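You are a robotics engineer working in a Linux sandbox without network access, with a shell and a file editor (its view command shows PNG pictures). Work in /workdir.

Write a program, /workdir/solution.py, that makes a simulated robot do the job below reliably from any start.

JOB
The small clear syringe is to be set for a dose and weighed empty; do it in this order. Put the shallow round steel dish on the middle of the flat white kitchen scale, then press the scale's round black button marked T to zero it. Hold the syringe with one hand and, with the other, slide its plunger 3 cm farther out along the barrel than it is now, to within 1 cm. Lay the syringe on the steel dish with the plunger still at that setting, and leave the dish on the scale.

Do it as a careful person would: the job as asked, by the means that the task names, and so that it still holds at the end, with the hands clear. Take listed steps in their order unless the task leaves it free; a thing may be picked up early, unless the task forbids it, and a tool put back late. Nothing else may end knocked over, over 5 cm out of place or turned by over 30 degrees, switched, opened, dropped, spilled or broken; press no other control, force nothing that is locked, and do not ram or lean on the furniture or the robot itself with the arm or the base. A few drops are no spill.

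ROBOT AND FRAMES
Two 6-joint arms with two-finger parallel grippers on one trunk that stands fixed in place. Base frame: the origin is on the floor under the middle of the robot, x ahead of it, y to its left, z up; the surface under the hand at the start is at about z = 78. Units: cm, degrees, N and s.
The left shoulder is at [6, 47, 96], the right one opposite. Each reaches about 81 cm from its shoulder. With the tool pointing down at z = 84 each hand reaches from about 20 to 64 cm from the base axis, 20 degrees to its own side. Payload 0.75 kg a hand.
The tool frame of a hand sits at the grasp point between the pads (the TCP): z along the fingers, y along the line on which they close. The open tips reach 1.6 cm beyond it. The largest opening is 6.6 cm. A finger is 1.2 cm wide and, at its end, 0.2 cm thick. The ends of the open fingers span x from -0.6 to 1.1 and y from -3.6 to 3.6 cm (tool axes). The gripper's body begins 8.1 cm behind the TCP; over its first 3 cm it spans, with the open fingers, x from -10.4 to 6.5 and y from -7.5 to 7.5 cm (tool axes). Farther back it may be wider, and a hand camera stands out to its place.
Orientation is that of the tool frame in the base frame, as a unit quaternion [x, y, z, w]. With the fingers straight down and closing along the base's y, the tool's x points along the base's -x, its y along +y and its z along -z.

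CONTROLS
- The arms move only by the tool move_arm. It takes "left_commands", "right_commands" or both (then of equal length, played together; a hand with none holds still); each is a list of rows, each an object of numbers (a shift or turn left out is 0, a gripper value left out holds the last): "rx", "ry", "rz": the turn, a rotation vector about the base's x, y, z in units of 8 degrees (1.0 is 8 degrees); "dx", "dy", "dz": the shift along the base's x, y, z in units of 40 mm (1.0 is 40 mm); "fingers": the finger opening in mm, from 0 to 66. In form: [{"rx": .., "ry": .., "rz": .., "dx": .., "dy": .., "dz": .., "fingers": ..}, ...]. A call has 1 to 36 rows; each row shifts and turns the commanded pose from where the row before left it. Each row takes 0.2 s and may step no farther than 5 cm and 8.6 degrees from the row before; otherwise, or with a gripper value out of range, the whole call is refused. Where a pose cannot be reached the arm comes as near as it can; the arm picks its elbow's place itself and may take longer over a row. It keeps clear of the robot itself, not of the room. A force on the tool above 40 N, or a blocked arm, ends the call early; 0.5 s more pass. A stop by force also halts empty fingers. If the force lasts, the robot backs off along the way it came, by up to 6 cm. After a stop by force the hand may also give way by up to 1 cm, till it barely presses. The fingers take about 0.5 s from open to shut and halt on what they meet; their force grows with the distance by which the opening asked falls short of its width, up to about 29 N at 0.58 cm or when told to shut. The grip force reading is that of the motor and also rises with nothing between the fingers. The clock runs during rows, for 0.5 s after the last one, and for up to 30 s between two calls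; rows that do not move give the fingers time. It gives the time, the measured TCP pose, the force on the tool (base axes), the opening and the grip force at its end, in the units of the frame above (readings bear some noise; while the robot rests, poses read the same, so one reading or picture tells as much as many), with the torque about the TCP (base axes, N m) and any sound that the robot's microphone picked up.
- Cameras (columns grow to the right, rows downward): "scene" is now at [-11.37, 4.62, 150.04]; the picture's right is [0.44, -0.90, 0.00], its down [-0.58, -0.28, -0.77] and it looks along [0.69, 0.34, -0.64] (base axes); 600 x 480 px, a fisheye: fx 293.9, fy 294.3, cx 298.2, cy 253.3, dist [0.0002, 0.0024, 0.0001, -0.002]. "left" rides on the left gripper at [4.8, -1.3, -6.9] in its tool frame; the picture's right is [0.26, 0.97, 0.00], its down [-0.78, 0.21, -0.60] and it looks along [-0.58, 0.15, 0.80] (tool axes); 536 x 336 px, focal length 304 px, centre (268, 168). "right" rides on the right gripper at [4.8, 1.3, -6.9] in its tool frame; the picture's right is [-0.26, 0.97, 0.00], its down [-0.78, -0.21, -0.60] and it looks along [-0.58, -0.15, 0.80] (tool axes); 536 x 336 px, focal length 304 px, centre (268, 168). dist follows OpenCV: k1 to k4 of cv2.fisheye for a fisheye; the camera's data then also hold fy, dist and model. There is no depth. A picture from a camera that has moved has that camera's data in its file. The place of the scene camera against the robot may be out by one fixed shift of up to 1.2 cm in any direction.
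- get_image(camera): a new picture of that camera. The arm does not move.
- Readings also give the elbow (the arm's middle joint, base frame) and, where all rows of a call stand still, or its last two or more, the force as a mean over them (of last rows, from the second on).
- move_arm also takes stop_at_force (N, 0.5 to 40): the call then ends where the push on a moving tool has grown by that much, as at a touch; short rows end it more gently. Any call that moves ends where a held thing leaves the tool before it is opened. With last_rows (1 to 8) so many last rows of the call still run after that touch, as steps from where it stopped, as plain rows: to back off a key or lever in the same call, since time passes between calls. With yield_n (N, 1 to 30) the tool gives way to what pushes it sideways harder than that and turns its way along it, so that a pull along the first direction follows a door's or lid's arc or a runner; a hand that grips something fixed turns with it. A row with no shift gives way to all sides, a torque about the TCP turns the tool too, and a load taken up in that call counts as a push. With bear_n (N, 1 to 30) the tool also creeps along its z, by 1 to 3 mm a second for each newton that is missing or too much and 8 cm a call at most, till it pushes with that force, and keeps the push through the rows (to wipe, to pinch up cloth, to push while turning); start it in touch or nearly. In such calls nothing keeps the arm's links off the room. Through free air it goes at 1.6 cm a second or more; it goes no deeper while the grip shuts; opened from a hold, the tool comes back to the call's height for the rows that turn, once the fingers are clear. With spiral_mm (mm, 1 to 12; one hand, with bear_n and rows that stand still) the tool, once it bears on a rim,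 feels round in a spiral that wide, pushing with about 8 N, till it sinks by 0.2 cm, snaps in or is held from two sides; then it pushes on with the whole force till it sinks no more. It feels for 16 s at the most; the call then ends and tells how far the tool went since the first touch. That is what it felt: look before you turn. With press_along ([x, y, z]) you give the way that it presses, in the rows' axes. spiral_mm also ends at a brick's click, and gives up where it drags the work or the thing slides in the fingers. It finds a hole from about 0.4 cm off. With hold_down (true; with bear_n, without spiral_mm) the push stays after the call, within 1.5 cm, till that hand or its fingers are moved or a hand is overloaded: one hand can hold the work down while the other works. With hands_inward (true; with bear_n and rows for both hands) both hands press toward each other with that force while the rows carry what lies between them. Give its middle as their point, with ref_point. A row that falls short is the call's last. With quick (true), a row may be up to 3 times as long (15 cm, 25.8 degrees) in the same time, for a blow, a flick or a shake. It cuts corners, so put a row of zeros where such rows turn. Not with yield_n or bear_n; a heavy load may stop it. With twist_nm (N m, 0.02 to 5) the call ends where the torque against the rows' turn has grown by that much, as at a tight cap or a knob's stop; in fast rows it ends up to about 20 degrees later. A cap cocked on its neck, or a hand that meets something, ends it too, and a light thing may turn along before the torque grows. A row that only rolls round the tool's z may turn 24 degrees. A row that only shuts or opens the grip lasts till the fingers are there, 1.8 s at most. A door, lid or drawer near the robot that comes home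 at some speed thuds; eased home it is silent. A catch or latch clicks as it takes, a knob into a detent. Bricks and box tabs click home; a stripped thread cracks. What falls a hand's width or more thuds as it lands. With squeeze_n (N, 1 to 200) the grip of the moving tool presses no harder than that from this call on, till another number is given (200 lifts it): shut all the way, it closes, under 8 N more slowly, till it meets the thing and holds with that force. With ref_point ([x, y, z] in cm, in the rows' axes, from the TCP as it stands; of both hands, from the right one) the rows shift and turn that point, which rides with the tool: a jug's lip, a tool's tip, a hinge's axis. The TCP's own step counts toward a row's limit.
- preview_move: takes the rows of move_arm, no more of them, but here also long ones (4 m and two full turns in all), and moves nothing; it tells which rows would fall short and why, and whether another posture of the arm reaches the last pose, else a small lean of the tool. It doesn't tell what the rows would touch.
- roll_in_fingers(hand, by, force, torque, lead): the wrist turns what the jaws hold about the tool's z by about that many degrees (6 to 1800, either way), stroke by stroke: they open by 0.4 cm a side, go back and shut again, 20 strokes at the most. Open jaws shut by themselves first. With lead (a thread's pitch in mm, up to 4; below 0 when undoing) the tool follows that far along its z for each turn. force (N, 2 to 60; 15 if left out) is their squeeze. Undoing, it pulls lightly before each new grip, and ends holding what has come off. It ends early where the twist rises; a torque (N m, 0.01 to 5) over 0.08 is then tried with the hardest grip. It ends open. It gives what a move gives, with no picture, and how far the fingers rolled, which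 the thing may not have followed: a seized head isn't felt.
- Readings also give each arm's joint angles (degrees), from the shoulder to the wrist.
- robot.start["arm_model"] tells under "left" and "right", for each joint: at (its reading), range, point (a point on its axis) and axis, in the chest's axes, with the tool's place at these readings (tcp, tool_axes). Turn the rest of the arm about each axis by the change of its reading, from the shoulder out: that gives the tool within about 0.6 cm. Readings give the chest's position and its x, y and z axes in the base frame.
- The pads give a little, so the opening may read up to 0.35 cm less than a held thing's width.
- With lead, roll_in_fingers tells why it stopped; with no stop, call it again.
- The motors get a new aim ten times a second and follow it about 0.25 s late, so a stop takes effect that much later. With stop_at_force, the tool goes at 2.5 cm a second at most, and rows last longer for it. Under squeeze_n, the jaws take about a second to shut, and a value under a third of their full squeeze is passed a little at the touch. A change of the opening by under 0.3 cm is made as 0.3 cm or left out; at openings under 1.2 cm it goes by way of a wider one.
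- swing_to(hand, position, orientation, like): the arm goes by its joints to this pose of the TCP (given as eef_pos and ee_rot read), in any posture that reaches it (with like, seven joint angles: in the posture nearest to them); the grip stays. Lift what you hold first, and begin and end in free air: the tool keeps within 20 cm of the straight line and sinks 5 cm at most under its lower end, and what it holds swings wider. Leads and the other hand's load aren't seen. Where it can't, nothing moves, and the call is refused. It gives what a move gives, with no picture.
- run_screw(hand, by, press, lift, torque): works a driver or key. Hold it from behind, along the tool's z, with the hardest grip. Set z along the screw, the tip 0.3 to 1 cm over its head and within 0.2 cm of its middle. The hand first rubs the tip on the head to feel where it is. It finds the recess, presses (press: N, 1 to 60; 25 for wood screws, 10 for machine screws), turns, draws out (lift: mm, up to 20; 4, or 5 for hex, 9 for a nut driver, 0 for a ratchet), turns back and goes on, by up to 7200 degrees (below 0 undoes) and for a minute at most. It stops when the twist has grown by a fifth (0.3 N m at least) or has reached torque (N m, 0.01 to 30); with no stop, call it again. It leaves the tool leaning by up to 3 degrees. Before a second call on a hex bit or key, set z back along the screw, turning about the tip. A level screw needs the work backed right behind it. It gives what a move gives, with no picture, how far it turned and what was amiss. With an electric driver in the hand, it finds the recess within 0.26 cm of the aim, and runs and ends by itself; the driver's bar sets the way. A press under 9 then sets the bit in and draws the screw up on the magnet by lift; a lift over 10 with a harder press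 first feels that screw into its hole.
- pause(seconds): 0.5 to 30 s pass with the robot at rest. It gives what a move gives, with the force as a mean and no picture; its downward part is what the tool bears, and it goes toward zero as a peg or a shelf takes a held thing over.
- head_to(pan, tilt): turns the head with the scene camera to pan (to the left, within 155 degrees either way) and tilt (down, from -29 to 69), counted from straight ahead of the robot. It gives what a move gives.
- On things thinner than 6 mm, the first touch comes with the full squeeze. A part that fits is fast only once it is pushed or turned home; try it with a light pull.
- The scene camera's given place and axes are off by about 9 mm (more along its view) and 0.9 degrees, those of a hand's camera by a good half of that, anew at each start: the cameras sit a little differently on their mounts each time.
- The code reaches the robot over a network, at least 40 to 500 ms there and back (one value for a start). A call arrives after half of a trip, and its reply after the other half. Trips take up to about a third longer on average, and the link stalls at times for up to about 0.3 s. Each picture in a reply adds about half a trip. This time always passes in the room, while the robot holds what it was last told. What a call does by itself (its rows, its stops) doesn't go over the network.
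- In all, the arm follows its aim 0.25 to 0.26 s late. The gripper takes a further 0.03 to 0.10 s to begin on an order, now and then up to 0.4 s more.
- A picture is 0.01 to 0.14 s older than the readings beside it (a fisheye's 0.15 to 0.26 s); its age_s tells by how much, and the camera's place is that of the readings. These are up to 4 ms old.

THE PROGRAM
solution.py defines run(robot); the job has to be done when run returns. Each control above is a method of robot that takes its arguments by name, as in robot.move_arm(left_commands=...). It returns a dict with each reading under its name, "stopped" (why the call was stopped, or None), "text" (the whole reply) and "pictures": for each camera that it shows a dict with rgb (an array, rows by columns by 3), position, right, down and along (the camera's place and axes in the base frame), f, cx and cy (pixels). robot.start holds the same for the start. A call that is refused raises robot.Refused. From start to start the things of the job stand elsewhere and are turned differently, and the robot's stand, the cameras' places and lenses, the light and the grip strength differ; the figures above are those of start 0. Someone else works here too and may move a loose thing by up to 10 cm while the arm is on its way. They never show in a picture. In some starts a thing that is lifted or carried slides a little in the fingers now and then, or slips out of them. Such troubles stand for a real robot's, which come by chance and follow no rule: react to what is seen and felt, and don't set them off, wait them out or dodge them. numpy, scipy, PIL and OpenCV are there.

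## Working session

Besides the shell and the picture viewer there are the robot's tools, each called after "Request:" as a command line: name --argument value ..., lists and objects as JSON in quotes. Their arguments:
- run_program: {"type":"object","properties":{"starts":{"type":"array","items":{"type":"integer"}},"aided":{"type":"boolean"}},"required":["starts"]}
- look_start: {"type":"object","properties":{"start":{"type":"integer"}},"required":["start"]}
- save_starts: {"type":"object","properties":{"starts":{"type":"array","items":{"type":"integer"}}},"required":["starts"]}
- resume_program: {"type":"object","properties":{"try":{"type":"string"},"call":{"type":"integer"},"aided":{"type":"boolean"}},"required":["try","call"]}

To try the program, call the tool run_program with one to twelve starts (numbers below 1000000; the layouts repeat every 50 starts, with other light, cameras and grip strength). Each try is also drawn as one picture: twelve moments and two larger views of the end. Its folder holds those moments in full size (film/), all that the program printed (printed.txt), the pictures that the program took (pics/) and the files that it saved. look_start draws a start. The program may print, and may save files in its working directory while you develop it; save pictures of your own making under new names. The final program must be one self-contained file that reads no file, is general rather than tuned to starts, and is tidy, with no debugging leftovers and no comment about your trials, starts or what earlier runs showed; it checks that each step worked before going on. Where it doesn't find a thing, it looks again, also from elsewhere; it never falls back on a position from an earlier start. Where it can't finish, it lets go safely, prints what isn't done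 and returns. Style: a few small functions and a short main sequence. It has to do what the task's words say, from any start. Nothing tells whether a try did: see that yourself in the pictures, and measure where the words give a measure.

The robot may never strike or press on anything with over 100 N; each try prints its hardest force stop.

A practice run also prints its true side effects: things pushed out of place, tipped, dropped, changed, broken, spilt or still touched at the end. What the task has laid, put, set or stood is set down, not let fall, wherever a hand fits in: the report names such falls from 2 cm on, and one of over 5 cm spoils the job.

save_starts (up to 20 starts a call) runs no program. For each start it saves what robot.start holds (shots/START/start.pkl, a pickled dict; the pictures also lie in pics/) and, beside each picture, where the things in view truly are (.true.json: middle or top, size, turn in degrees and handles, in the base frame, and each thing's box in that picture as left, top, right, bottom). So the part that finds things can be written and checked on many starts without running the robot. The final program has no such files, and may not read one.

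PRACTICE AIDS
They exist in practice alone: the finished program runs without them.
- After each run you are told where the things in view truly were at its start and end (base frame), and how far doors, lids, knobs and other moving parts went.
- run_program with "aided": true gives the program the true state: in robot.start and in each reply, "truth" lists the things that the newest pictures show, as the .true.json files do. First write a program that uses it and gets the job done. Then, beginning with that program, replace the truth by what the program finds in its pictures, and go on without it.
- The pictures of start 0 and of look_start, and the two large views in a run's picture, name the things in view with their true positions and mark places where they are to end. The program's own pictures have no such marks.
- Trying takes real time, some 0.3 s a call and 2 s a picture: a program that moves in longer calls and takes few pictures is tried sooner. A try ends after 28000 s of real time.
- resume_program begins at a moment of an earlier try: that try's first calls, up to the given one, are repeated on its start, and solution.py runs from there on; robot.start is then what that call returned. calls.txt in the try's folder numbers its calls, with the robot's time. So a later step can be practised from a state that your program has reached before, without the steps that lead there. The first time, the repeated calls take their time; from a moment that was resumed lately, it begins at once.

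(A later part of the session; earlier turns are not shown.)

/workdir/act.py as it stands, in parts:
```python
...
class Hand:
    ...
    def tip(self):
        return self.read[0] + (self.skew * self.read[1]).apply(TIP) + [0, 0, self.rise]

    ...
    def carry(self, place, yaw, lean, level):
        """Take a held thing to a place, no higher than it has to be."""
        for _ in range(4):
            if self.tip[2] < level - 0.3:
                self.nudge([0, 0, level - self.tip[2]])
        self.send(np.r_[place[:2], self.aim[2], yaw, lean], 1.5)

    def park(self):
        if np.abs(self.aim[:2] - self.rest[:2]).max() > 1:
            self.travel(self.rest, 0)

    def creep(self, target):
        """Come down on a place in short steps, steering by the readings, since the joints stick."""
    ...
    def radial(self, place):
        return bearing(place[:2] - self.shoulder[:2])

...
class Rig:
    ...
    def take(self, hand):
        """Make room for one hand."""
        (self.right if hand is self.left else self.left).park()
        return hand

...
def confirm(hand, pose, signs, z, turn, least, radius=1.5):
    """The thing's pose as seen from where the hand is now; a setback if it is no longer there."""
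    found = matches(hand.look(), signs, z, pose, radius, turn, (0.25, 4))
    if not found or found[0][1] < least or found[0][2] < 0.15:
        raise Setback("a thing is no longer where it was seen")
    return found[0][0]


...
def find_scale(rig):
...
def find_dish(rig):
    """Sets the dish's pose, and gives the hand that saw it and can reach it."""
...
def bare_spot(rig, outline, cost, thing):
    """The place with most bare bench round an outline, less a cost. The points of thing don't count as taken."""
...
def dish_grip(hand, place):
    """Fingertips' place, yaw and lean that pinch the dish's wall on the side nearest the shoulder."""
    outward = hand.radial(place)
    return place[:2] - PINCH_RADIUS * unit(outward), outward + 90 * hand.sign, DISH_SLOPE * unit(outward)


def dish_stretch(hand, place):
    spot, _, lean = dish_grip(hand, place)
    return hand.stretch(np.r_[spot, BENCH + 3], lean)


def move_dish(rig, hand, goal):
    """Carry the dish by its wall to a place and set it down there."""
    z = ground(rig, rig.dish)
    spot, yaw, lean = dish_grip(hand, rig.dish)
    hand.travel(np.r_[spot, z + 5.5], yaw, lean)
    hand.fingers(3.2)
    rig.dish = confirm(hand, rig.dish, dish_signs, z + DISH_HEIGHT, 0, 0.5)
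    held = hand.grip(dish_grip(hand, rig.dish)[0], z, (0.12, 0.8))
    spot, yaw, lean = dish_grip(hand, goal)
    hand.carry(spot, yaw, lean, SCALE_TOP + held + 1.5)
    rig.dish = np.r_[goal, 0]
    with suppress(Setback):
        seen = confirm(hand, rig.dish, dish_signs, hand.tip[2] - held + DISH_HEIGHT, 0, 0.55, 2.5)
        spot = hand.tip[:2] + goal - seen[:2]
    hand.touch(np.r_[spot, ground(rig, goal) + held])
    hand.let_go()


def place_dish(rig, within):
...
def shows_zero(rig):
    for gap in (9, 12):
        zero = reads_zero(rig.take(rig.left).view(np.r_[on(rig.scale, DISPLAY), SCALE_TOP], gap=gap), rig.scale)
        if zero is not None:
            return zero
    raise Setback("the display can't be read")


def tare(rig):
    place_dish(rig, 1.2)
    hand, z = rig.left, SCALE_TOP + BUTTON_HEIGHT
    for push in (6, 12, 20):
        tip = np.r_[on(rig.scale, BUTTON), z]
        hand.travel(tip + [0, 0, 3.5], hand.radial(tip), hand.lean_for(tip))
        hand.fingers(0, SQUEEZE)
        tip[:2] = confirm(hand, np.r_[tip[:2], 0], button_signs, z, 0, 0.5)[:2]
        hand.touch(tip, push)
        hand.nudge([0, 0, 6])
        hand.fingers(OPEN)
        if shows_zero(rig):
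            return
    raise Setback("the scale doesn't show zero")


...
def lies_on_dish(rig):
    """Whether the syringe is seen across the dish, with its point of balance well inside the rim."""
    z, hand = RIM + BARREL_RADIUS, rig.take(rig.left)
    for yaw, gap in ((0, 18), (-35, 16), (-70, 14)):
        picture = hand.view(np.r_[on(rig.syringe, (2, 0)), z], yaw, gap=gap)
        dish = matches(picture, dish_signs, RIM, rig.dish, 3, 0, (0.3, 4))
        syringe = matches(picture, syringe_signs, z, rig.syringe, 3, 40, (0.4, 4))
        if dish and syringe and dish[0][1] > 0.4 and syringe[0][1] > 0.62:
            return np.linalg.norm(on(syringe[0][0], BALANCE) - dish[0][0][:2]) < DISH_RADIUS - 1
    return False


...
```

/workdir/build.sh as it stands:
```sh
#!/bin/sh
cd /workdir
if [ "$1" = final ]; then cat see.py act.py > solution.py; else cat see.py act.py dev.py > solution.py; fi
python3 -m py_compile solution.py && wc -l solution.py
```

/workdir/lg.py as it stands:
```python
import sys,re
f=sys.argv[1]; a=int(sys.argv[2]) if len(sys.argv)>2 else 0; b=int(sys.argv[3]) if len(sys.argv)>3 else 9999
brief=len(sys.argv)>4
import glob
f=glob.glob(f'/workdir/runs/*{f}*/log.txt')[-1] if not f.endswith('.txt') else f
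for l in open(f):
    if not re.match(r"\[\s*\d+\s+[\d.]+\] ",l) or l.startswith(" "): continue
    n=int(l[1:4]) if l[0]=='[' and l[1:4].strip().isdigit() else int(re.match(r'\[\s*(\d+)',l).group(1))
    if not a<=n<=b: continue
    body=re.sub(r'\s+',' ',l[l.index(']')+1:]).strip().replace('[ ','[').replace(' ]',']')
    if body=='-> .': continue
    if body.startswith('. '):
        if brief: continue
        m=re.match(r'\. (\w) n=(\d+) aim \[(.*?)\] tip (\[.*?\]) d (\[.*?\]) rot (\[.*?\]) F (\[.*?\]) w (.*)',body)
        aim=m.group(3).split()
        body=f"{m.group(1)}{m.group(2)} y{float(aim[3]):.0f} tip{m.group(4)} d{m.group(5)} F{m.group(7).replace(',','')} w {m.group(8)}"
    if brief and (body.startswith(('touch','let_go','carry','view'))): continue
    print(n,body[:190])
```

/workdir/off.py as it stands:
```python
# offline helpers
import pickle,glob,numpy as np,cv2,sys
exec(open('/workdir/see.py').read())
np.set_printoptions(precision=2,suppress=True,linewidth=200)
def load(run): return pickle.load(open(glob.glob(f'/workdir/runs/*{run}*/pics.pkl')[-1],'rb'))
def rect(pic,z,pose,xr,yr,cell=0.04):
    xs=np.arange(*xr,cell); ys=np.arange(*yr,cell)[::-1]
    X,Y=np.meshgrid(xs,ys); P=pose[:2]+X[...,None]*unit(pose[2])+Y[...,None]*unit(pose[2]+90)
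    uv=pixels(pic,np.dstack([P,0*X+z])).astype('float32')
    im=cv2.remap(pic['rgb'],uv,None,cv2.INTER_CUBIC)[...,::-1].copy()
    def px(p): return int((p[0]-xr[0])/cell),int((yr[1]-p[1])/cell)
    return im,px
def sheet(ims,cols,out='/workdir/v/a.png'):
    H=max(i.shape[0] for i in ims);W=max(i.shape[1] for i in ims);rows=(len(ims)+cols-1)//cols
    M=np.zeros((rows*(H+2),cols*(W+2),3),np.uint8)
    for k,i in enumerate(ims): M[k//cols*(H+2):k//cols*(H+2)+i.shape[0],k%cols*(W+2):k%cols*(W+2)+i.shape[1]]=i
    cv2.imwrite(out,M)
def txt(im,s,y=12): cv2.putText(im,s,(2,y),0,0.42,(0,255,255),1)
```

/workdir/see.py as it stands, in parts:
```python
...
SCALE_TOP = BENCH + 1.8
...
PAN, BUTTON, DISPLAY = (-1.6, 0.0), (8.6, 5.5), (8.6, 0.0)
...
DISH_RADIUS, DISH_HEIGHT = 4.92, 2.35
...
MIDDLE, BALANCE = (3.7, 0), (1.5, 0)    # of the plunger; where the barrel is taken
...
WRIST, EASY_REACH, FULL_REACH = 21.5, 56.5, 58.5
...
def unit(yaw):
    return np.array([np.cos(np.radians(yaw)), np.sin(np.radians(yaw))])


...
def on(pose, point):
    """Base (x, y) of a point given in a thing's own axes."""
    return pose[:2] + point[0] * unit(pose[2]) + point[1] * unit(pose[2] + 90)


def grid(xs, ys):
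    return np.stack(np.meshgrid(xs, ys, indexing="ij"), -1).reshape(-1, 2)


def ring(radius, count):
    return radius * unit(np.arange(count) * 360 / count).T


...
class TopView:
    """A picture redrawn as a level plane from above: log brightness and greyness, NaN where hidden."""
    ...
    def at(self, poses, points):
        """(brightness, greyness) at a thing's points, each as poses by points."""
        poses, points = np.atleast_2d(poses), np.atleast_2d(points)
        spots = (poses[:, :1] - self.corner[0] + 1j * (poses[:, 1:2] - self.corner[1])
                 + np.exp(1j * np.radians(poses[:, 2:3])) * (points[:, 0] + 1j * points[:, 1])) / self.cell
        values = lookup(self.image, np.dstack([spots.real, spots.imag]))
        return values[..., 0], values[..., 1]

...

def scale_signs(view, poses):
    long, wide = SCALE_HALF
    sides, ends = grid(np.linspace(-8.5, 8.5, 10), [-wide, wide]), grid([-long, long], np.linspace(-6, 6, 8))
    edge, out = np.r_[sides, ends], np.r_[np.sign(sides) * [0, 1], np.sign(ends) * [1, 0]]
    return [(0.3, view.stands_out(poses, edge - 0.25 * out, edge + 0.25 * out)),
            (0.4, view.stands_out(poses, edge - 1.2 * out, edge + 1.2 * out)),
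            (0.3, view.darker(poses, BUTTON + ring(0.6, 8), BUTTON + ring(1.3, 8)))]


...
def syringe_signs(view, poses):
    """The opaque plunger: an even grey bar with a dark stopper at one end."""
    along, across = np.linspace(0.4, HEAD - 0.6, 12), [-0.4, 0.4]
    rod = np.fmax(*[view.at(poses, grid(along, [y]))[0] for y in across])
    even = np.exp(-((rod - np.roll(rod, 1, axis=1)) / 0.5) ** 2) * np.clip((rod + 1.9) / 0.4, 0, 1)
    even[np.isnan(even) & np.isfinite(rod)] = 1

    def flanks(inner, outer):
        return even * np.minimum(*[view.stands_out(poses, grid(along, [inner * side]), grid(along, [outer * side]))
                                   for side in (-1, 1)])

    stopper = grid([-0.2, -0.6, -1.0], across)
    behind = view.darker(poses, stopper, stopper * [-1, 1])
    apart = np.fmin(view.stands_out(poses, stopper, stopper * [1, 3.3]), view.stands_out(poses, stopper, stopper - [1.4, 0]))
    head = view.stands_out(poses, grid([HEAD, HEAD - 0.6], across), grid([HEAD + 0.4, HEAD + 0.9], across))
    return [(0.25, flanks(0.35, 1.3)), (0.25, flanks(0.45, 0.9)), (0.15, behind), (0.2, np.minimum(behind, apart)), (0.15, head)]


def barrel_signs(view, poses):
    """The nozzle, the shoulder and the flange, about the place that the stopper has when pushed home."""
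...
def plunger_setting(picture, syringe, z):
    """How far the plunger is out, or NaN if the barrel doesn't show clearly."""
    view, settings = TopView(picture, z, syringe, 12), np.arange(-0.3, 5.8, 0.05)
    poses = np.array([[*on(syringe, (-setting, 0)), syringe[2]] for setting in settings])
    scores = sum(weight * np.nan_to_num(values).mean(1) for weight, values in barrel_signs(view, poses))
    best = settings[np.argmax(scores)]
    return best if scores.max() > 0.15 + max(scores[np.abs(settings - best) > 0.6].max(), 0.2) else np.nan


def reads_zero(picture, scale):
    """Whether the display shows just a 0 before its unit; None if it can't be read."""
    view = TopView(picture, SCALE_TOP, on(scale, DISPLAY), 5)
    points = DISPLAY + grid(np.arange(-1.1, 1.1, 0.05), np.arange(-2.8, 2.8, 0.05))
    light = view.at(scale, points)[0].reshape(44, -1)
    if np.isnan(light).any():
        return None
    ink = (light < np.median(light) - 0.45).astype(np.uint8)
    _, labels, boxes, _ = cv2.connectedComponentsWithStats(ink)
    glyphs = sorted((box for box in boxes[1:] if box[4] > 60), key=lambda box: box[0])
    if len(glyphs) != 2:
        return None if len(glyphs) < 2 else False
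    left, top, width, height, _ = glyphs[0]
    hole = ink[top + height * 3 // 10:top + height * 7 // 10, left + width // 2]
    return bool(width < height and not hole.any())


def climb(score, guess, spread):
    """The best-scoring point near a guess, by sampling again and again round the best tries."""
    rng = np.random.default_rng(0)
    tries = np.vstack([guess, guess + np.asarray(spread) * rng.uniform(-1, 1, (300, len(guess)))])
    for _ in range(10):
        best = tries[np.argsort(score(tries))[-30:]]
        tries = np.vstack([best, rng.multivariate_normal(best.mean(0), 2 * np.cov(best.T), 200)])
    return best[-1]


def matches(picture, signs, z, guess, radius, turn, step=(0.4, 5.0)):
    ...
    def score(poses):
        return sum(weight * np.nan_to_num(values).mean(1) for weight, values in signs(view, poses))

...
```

View /workdir/v/b.png

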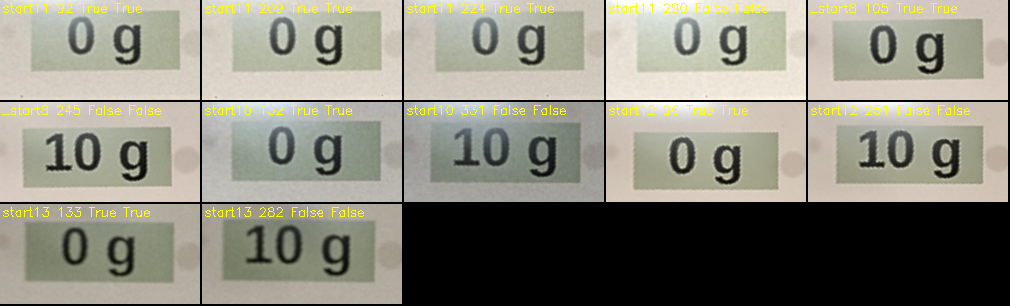

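View /workdir/v/a.png

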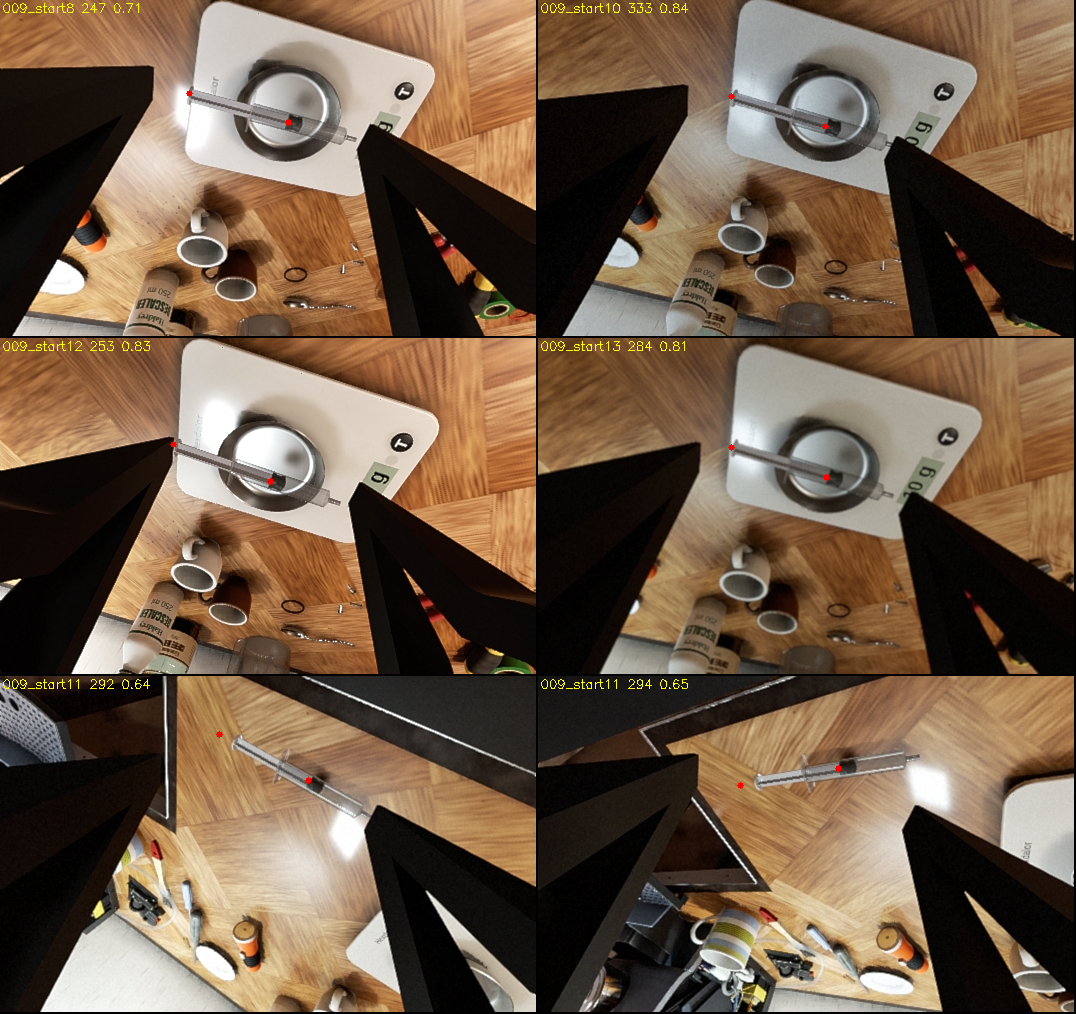

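```bash
cd /workdir; python3 - <<'E'
s=open('see.py').read()
def rep(a,b):
    global s
    assert s.count(a)==1,a
    s=s.replace(a,b)
a=s.index('def reads_zero'); b=s.index('def climb')
s=s[:a]+'''def reads_zero(picture, scale):
    """Whether the display shows just a 0 before its unit; None if it can't be read."""
    view = TopView(picture, SCALE_TOP, on(scale, DISPLAY), 5)
    light = view.at(scale, DISPLAY + grid(np.arange(-1.8, 1.8, 0.05), np.arange(-3, 3, 0.05)))[0].reshape(72, -1)
    ink = cv2.morphologyEx(np.nan_to_num(light), cv2.MORPH_BLACKHAT, np.ones((11, 11))) > 0.2
    boxes = cv2.connectedComponentsWithStats(ink.astype(np.uint8))[2][1:]
    glyphs = sorted((box for box in boxes if box[4] > 60 and 22 < box[3] < 40), key=lambda box: box[0])
    if len(glyphs) < 2 or np.isnan(light[20:-20, 10:-10]).any():
        return None
    left, top, width, height, _ = glyphs[0]
    hollow = not ink[top + height * 3 // 10:top + height * 7 // 10, left + width // 2].any()
    return len(glyphs) == 2 and hollow


'''+s[b:]
rep("(0.25, flanks(0.45, 0.9))","(0.25, flanks(0.6, 0.95))")
open('see.py','w').write(s)
E
cat > t11.py <<'E'
from off import *
ims=[]
for run in sorted(glob.glob('runs/*/pics.pkl')):
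  if run.split('/')[1]<sys.argv[1]: continue
  for e in pickle.load(open(run,'rb')):
    if e['signs']=='zero':
        scale=e['scale']
        view = TopView(e['pic'], SCALE_TOP, on(scale, DISPLAY), 5)
        light = view.at(scale, DISPLAY + grid(np.arange(-1.8, 1.8, 0.05), np.arange(-3, 3, 0.05)))[0].reshape(72, -1)
        bh=cv2.morphologyEx(np.nan_to_num(light), cv2.MORPH_BLACKHAT, np.ones((11, 11)))
        im=np.dstack([np.clip(bh*400,0,255),np.isnan(light)*120,(bh>0.2)*255]).astype('uint8')
        im=cv2.resize(im,None,fx=1.3,fy=1.3)
        txt(im,f"{run.split('/')[1][-2:]} {e['call']} {reads_zero(e['pic'],e['scale'])}"); ims.append(im)
sheet(ims,7)
E
python3 t11.py 005; OMP_NUM_THREADS=1 python3 t10.py | cut -c1-200 | tail -40
```

```text
find 36 first 32 true [0.73 0.78 0.84] false [0.66 0.82 0.91] dyaw rms 1.23 max 3.19 margin [0.08 0.09 0.18]
    {'run': '009_start11', 'call': 143, 'first': False, 'true': 0, 'false': 0.9, 'dyaw': nan, 'dset': nan}
    {'run': '009_start11', 'call': 212, 'first': False, 'true': 0, 'false': 0.91, 'dyaw': nan, 'dset': nan}
    {'run': '009_start11', 'call': 227, 'first': False, 'true': 0, 'false': 0.91, 'dyaw': nan, 'dset': nan}
    {'run': '009_start11', 'call': 299, 'first': False, 'true': 0, 'false': 0.9, 'dyaw': nan, 'dset': nan}
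meas 56 first 56 true [0.83 0.92 0.94] false [0.53 0.63 0.7 ] dyaw rms 1.87 max 3.16 margin [0.24 0.29 0.4 ]
  set nan 2 mean 0.01 [-0.2  -0.14  0.15  0.2 ]
    {'run': '008_start7', 'call': 214, 'first': True, 'true': 0.94, 'false': 0.48, 'dyaw': -0.37, 'dset': nan}
    {'run': '009_start11', 'call': 301, 'first': True, 'true': 0.94, 'false': 0.64, 'dyaw': -2.96, 'dset': nan}
conf 61 first 61 true [0.81 0.9  0.94] false [0.   0.07 0.51] dyaw rms 2.06 max 4.50 margin [0.4  0.82 0.94]
dish 13 first 10 true [0.72 0.73 0.78] false [0.58 0.62 0.62] dyaw rms 1.85 max 3.24 margin [0.11 0.14 0.19]
    {'run': '009_start11', 'call': 292, 'first': False, 'true': 0, 'false': 0.54, 'dyaw': nan, 'dset': nan}
    {'run': '009_start11', 'call': 294, 'first': False, 'true': 0, 'false': 0.56, 'dyaw': nan, 'dset': nan}
    {'run': '009_start11', 'call': 296, 'first': False, 'true': 0, 'false': 0.48, 'dyaw': nan, 'dset': nan}
```

View /workdir/v/a.png

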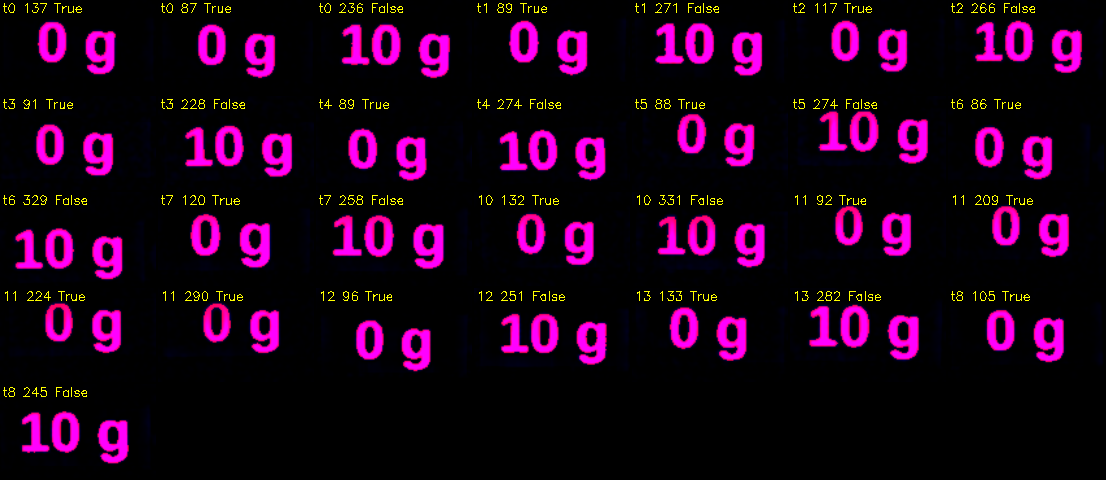

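```bash
cd /workdir; python3 - <<'E'
s=open('see.py').read()
def rep(a,b):
    global s
    assert s.count(a)==1,a
    s=s.replace(a,b)
rep("grid(np.arange(-1.8, 1.8, 0.05), np.arange(-3, 3, 0.05)))[0].reshape(72, -1)","grid(np.arange(-2, 2, 0.05), np.arange(-3.4, 3.4, 0.05)))[0].reshape(80, -1)")
rep("light[20:-20, 10:-10]","light[24:-24, 18:-18]")
rep('''    poses = np.array([[*on(syringe, (-setting, 0)), syringe[2]] for setting in settings])
    scores = sum(weight * np.nan_to_num(values).mean(1) for weight, values in barrel_signs(view, poses))
''','''    poses = np.array([[*on(syringe, MIDDLE) - (MIDDLE[0] + setting) * unit(yaw), yaw]
                      for setting, yaw in grid(settings, syringe[2] + np.arange(-3, 4))])
    scores = fit_of(barrel_signs(view, poses)).reshape(len(settings), -1).max(1)
''')
rep('''def scale_signs(view''','''def fit_of(signs):
    """One figure for each pose from weighted signs; what is hidden counts for nothing."""
    return sum(weight * np.nan_to_num(values).mean(1) for weight, values in signs)


def scale_signs(view''')
rep("        return sum(weight * np.nan_to_num(values).mean(1) for weight, values in signs(view, poses))","        return fit_of(signs(view, poses))")
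open('see.py','w').write(s)
s=open('act.py').read()
rep('''    spot, yaw, lean = dish_grip(hand, goal)
    hand.carry(spot, yaw, lean, SCALE_TOP + held + 1.5)
    rig.dish = np.r_[goal, 0]
    with suppress(Setback):
        seen = confirm(hand, rig.dish, dish_signs, hand.tip[2] - held + DISH_HEIGHT, 0, 0.55, 2.5)
        spot = hand.tip[:2] + goal - seen[:2]
''','''    spot, yaw, lean = dish_grip(hand, goal)
    hand.carry(spot, yaw, lean, SCALE_TOP + held + 1.5)
    rig.dish = np.r_[goal, 0]
''')
rep('''    for _ in range(4):
        find_scale(rig)
        hand, goal = find_dish(rig), on(rig.scale, PAN)
        if np.linalg.norm(rig.dish[:2] - goal) < within:
            return
        if dish_stretch(hand, goal) > FULL_REACH:
            goal = bare_spot(rig, ring(3, 8), lambda place: max(dish_stretch(rig.left, place), dish_stretch(hand, place), 54),
                             rig.dish[:2] + ring(3, 8))
        move_dish(rig, hand, goal)
''','''    allowance = np.zeros(2)
    for _ in range(4):
        find_scale(rig)
        hand, goal = find_dish(rig), on(rig.scale, PAN)
        miss = rig.dish[:2] - goal
        if np.linalg.norm(miss) < within:
            return
        if np.linalg.norm(miss) < 2.5:
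            allowance -= 0.6 * miss
        if dish_stretch(hand, goal) > FULL_REACH:
            goal = bare_spot(rig, ring(3, 8), lambda place: max(dish_stretch(rig.left, place), dish_stretch(hand, place), 54),
                             rig.dish[:2] + ring(3, 8))
        move_dish(rig, hand, goal + allowance)
''')
rep('''    for gap in (9, 12):
        zero = reads_zero(rig.take(rig.left).view(np.r_[on(rig.scale, DISPLAY), SCALE_TOP], gap=gap), rig.scale)
''','''    hand, display = rig.take(rig.left), np.r_[on(rig.scale, DISPLAY), SCALE_TOP]
    for turn, gap in ((0, 9), (40, 12), (-40, 12)):
        zero = reads_zero(hand.view(display, hand.radial(display) + turn, gap=gap), rig.scale)
''')
rep("place_dish(rig, 1.2)","place_dish(rig, 1.3)")
rep("syringe[0][1] > 0.62","syringe[0][1] > 0.65")
open('act.py','w').write(s)
E
OMP_NUM_THREADS=1 python3 t10.py | grep -A8 "^meas"| cut -c1-200; ./build.sh; python3 lg.py 009_start13 60 135 b | grep -E "move_dish|matches dish|truth screw|SETB" | cut -c1-100;  python3 lg.py 009_start8 20 70 b | grep -E "move_dish|matches dish|truth screw|SETB" | cut -c1-100
```

```text
meas 56 first 56 true [0.83 0.92 0.94] false [0.53 0.63 0.7 ] dyaw rms 1.87 max 3.16 margin [0.24 0.29 0.4 ]
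  set nan 0 mean 0.01 [-0.2  -0.15  0.12  0.35]
conf 61 first 61 true [0.81 0.9  0.94] false [0.   0.07 0.51] dyaw rms 2.06 max 4.50 margin [0.4  0.82 0.94]
dish 13 first 10 true [0.72 0.73 0.78] false [0.58 0.62 0.62] dyaw rms 1.85 max 3.24 margin [0.11 0.14 0.19]
    {'run': '009_start11', 'call': 292, 'first': False, 'true': 0, 'false': 0.54, 'dyaw': nan, 'dset': nan}
    {'run': '009_start11', 'call': 294, 'first': False, 'true': 0, 'false': 0.56, 'dyaw': nan, 'dset': nan}
    {'run': '009_start11', 'call': 296, 'first': False, 'true': 0, 'false': 0.48, 'dyaw': nan, 'dset': nan}
932 solution.py
72 matches dish_signs z=82.15 [([52.11, 10.23, 0.0], 0.84, 1.0), ([50.07, 11.03, 0.0], 0.6, 1.0), ([
72 truth screw dish [51.9, 9.9, 81.0] 101.0
72 move_dish . left [50.49 10.78]
76 matches dish_signs z=82.15 [([51.95, 10.13, 0.0], 0.71, 0.53)] 0.0s
76 truth screw dish [51.9, 9.9, 81.0] 101.0
92 matches dish_signs z=84.04 [([47.73, 12.09, 0.0], 0.52, 0.33), ([49.12, 7.81, 0.0], 0.45, 0.35), 
92 SETBACK a thing is no longer where it was seen
112 matches dish_signs z=82.15 [([50.45, 11.2, 0.0], 0.89, 1.0), ([48.64, 11.87, 0.0], 0.57, 1.0), (
112 truth screw dish [50.3, 10.8, 81.0] 102.0
116 truth screw dish [50.3, 10.8, 81.0] 102.0
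26 matches dish_signs z=80.35 [([38.25, -5.28, 0.0], 0.83, 1.0), ([36.36, -5.1, 0.0], 0.7, 1.0), ([3
28 matches dish_signs z=80.35 [([39.83, -5.83, 0.0], 0.87, 1.0), ([39.84, -5.84, 0.0], 0.87, 1.0), (
28 truth screw dish [39.8, -6.1, 79.2] -9.0
28 move_dish . left [44.99 10.3]
32 matches dish_signs z=80.35 [([39.49, -6.79, 0.0], 0.33, 0.39), ([39.06, -6.85, 0.0], 0.3, 0.37), 
32 SETBACK a thing is no longer where it was seen
32 SETBACK a thing is no longer where it was seen
32 SETBACK a thing is no longer where it was seen
32 SETBACK a thing is no longer where it was seen
39 matches dish_signs z=80.35 [([47.07, -8.06, 0.0], 0.41, 0.89), ([47.2, -5.3, 0.0], 0.49, 0.68), (
42 matches dish_signs z=80.35 [([48.72, -7.02, 0.0], 0.75, 0.83), ([46.63, -7.27, 0.0], 0.43, 0.98),
42 truth screw dish [48.6, -7.6, 79.2] -10.0
42 move_dish . left [45.01 10.55]
47 matches dish_signs z=80.35 [([48.57, -6.97, 0.0], 0.85, 0.4)] 0.0s
47 truth screw dish [48.6, -7.6, 79.2] -10.0
64 matches dish_signs z=85.74 [([42.35, 12.28, 0.0], 0.42, 0.19), ([43.28, 9.53, 0.0], 0.23, 0.14), 
64 SETBACK a thing is no longer where it was seen
```

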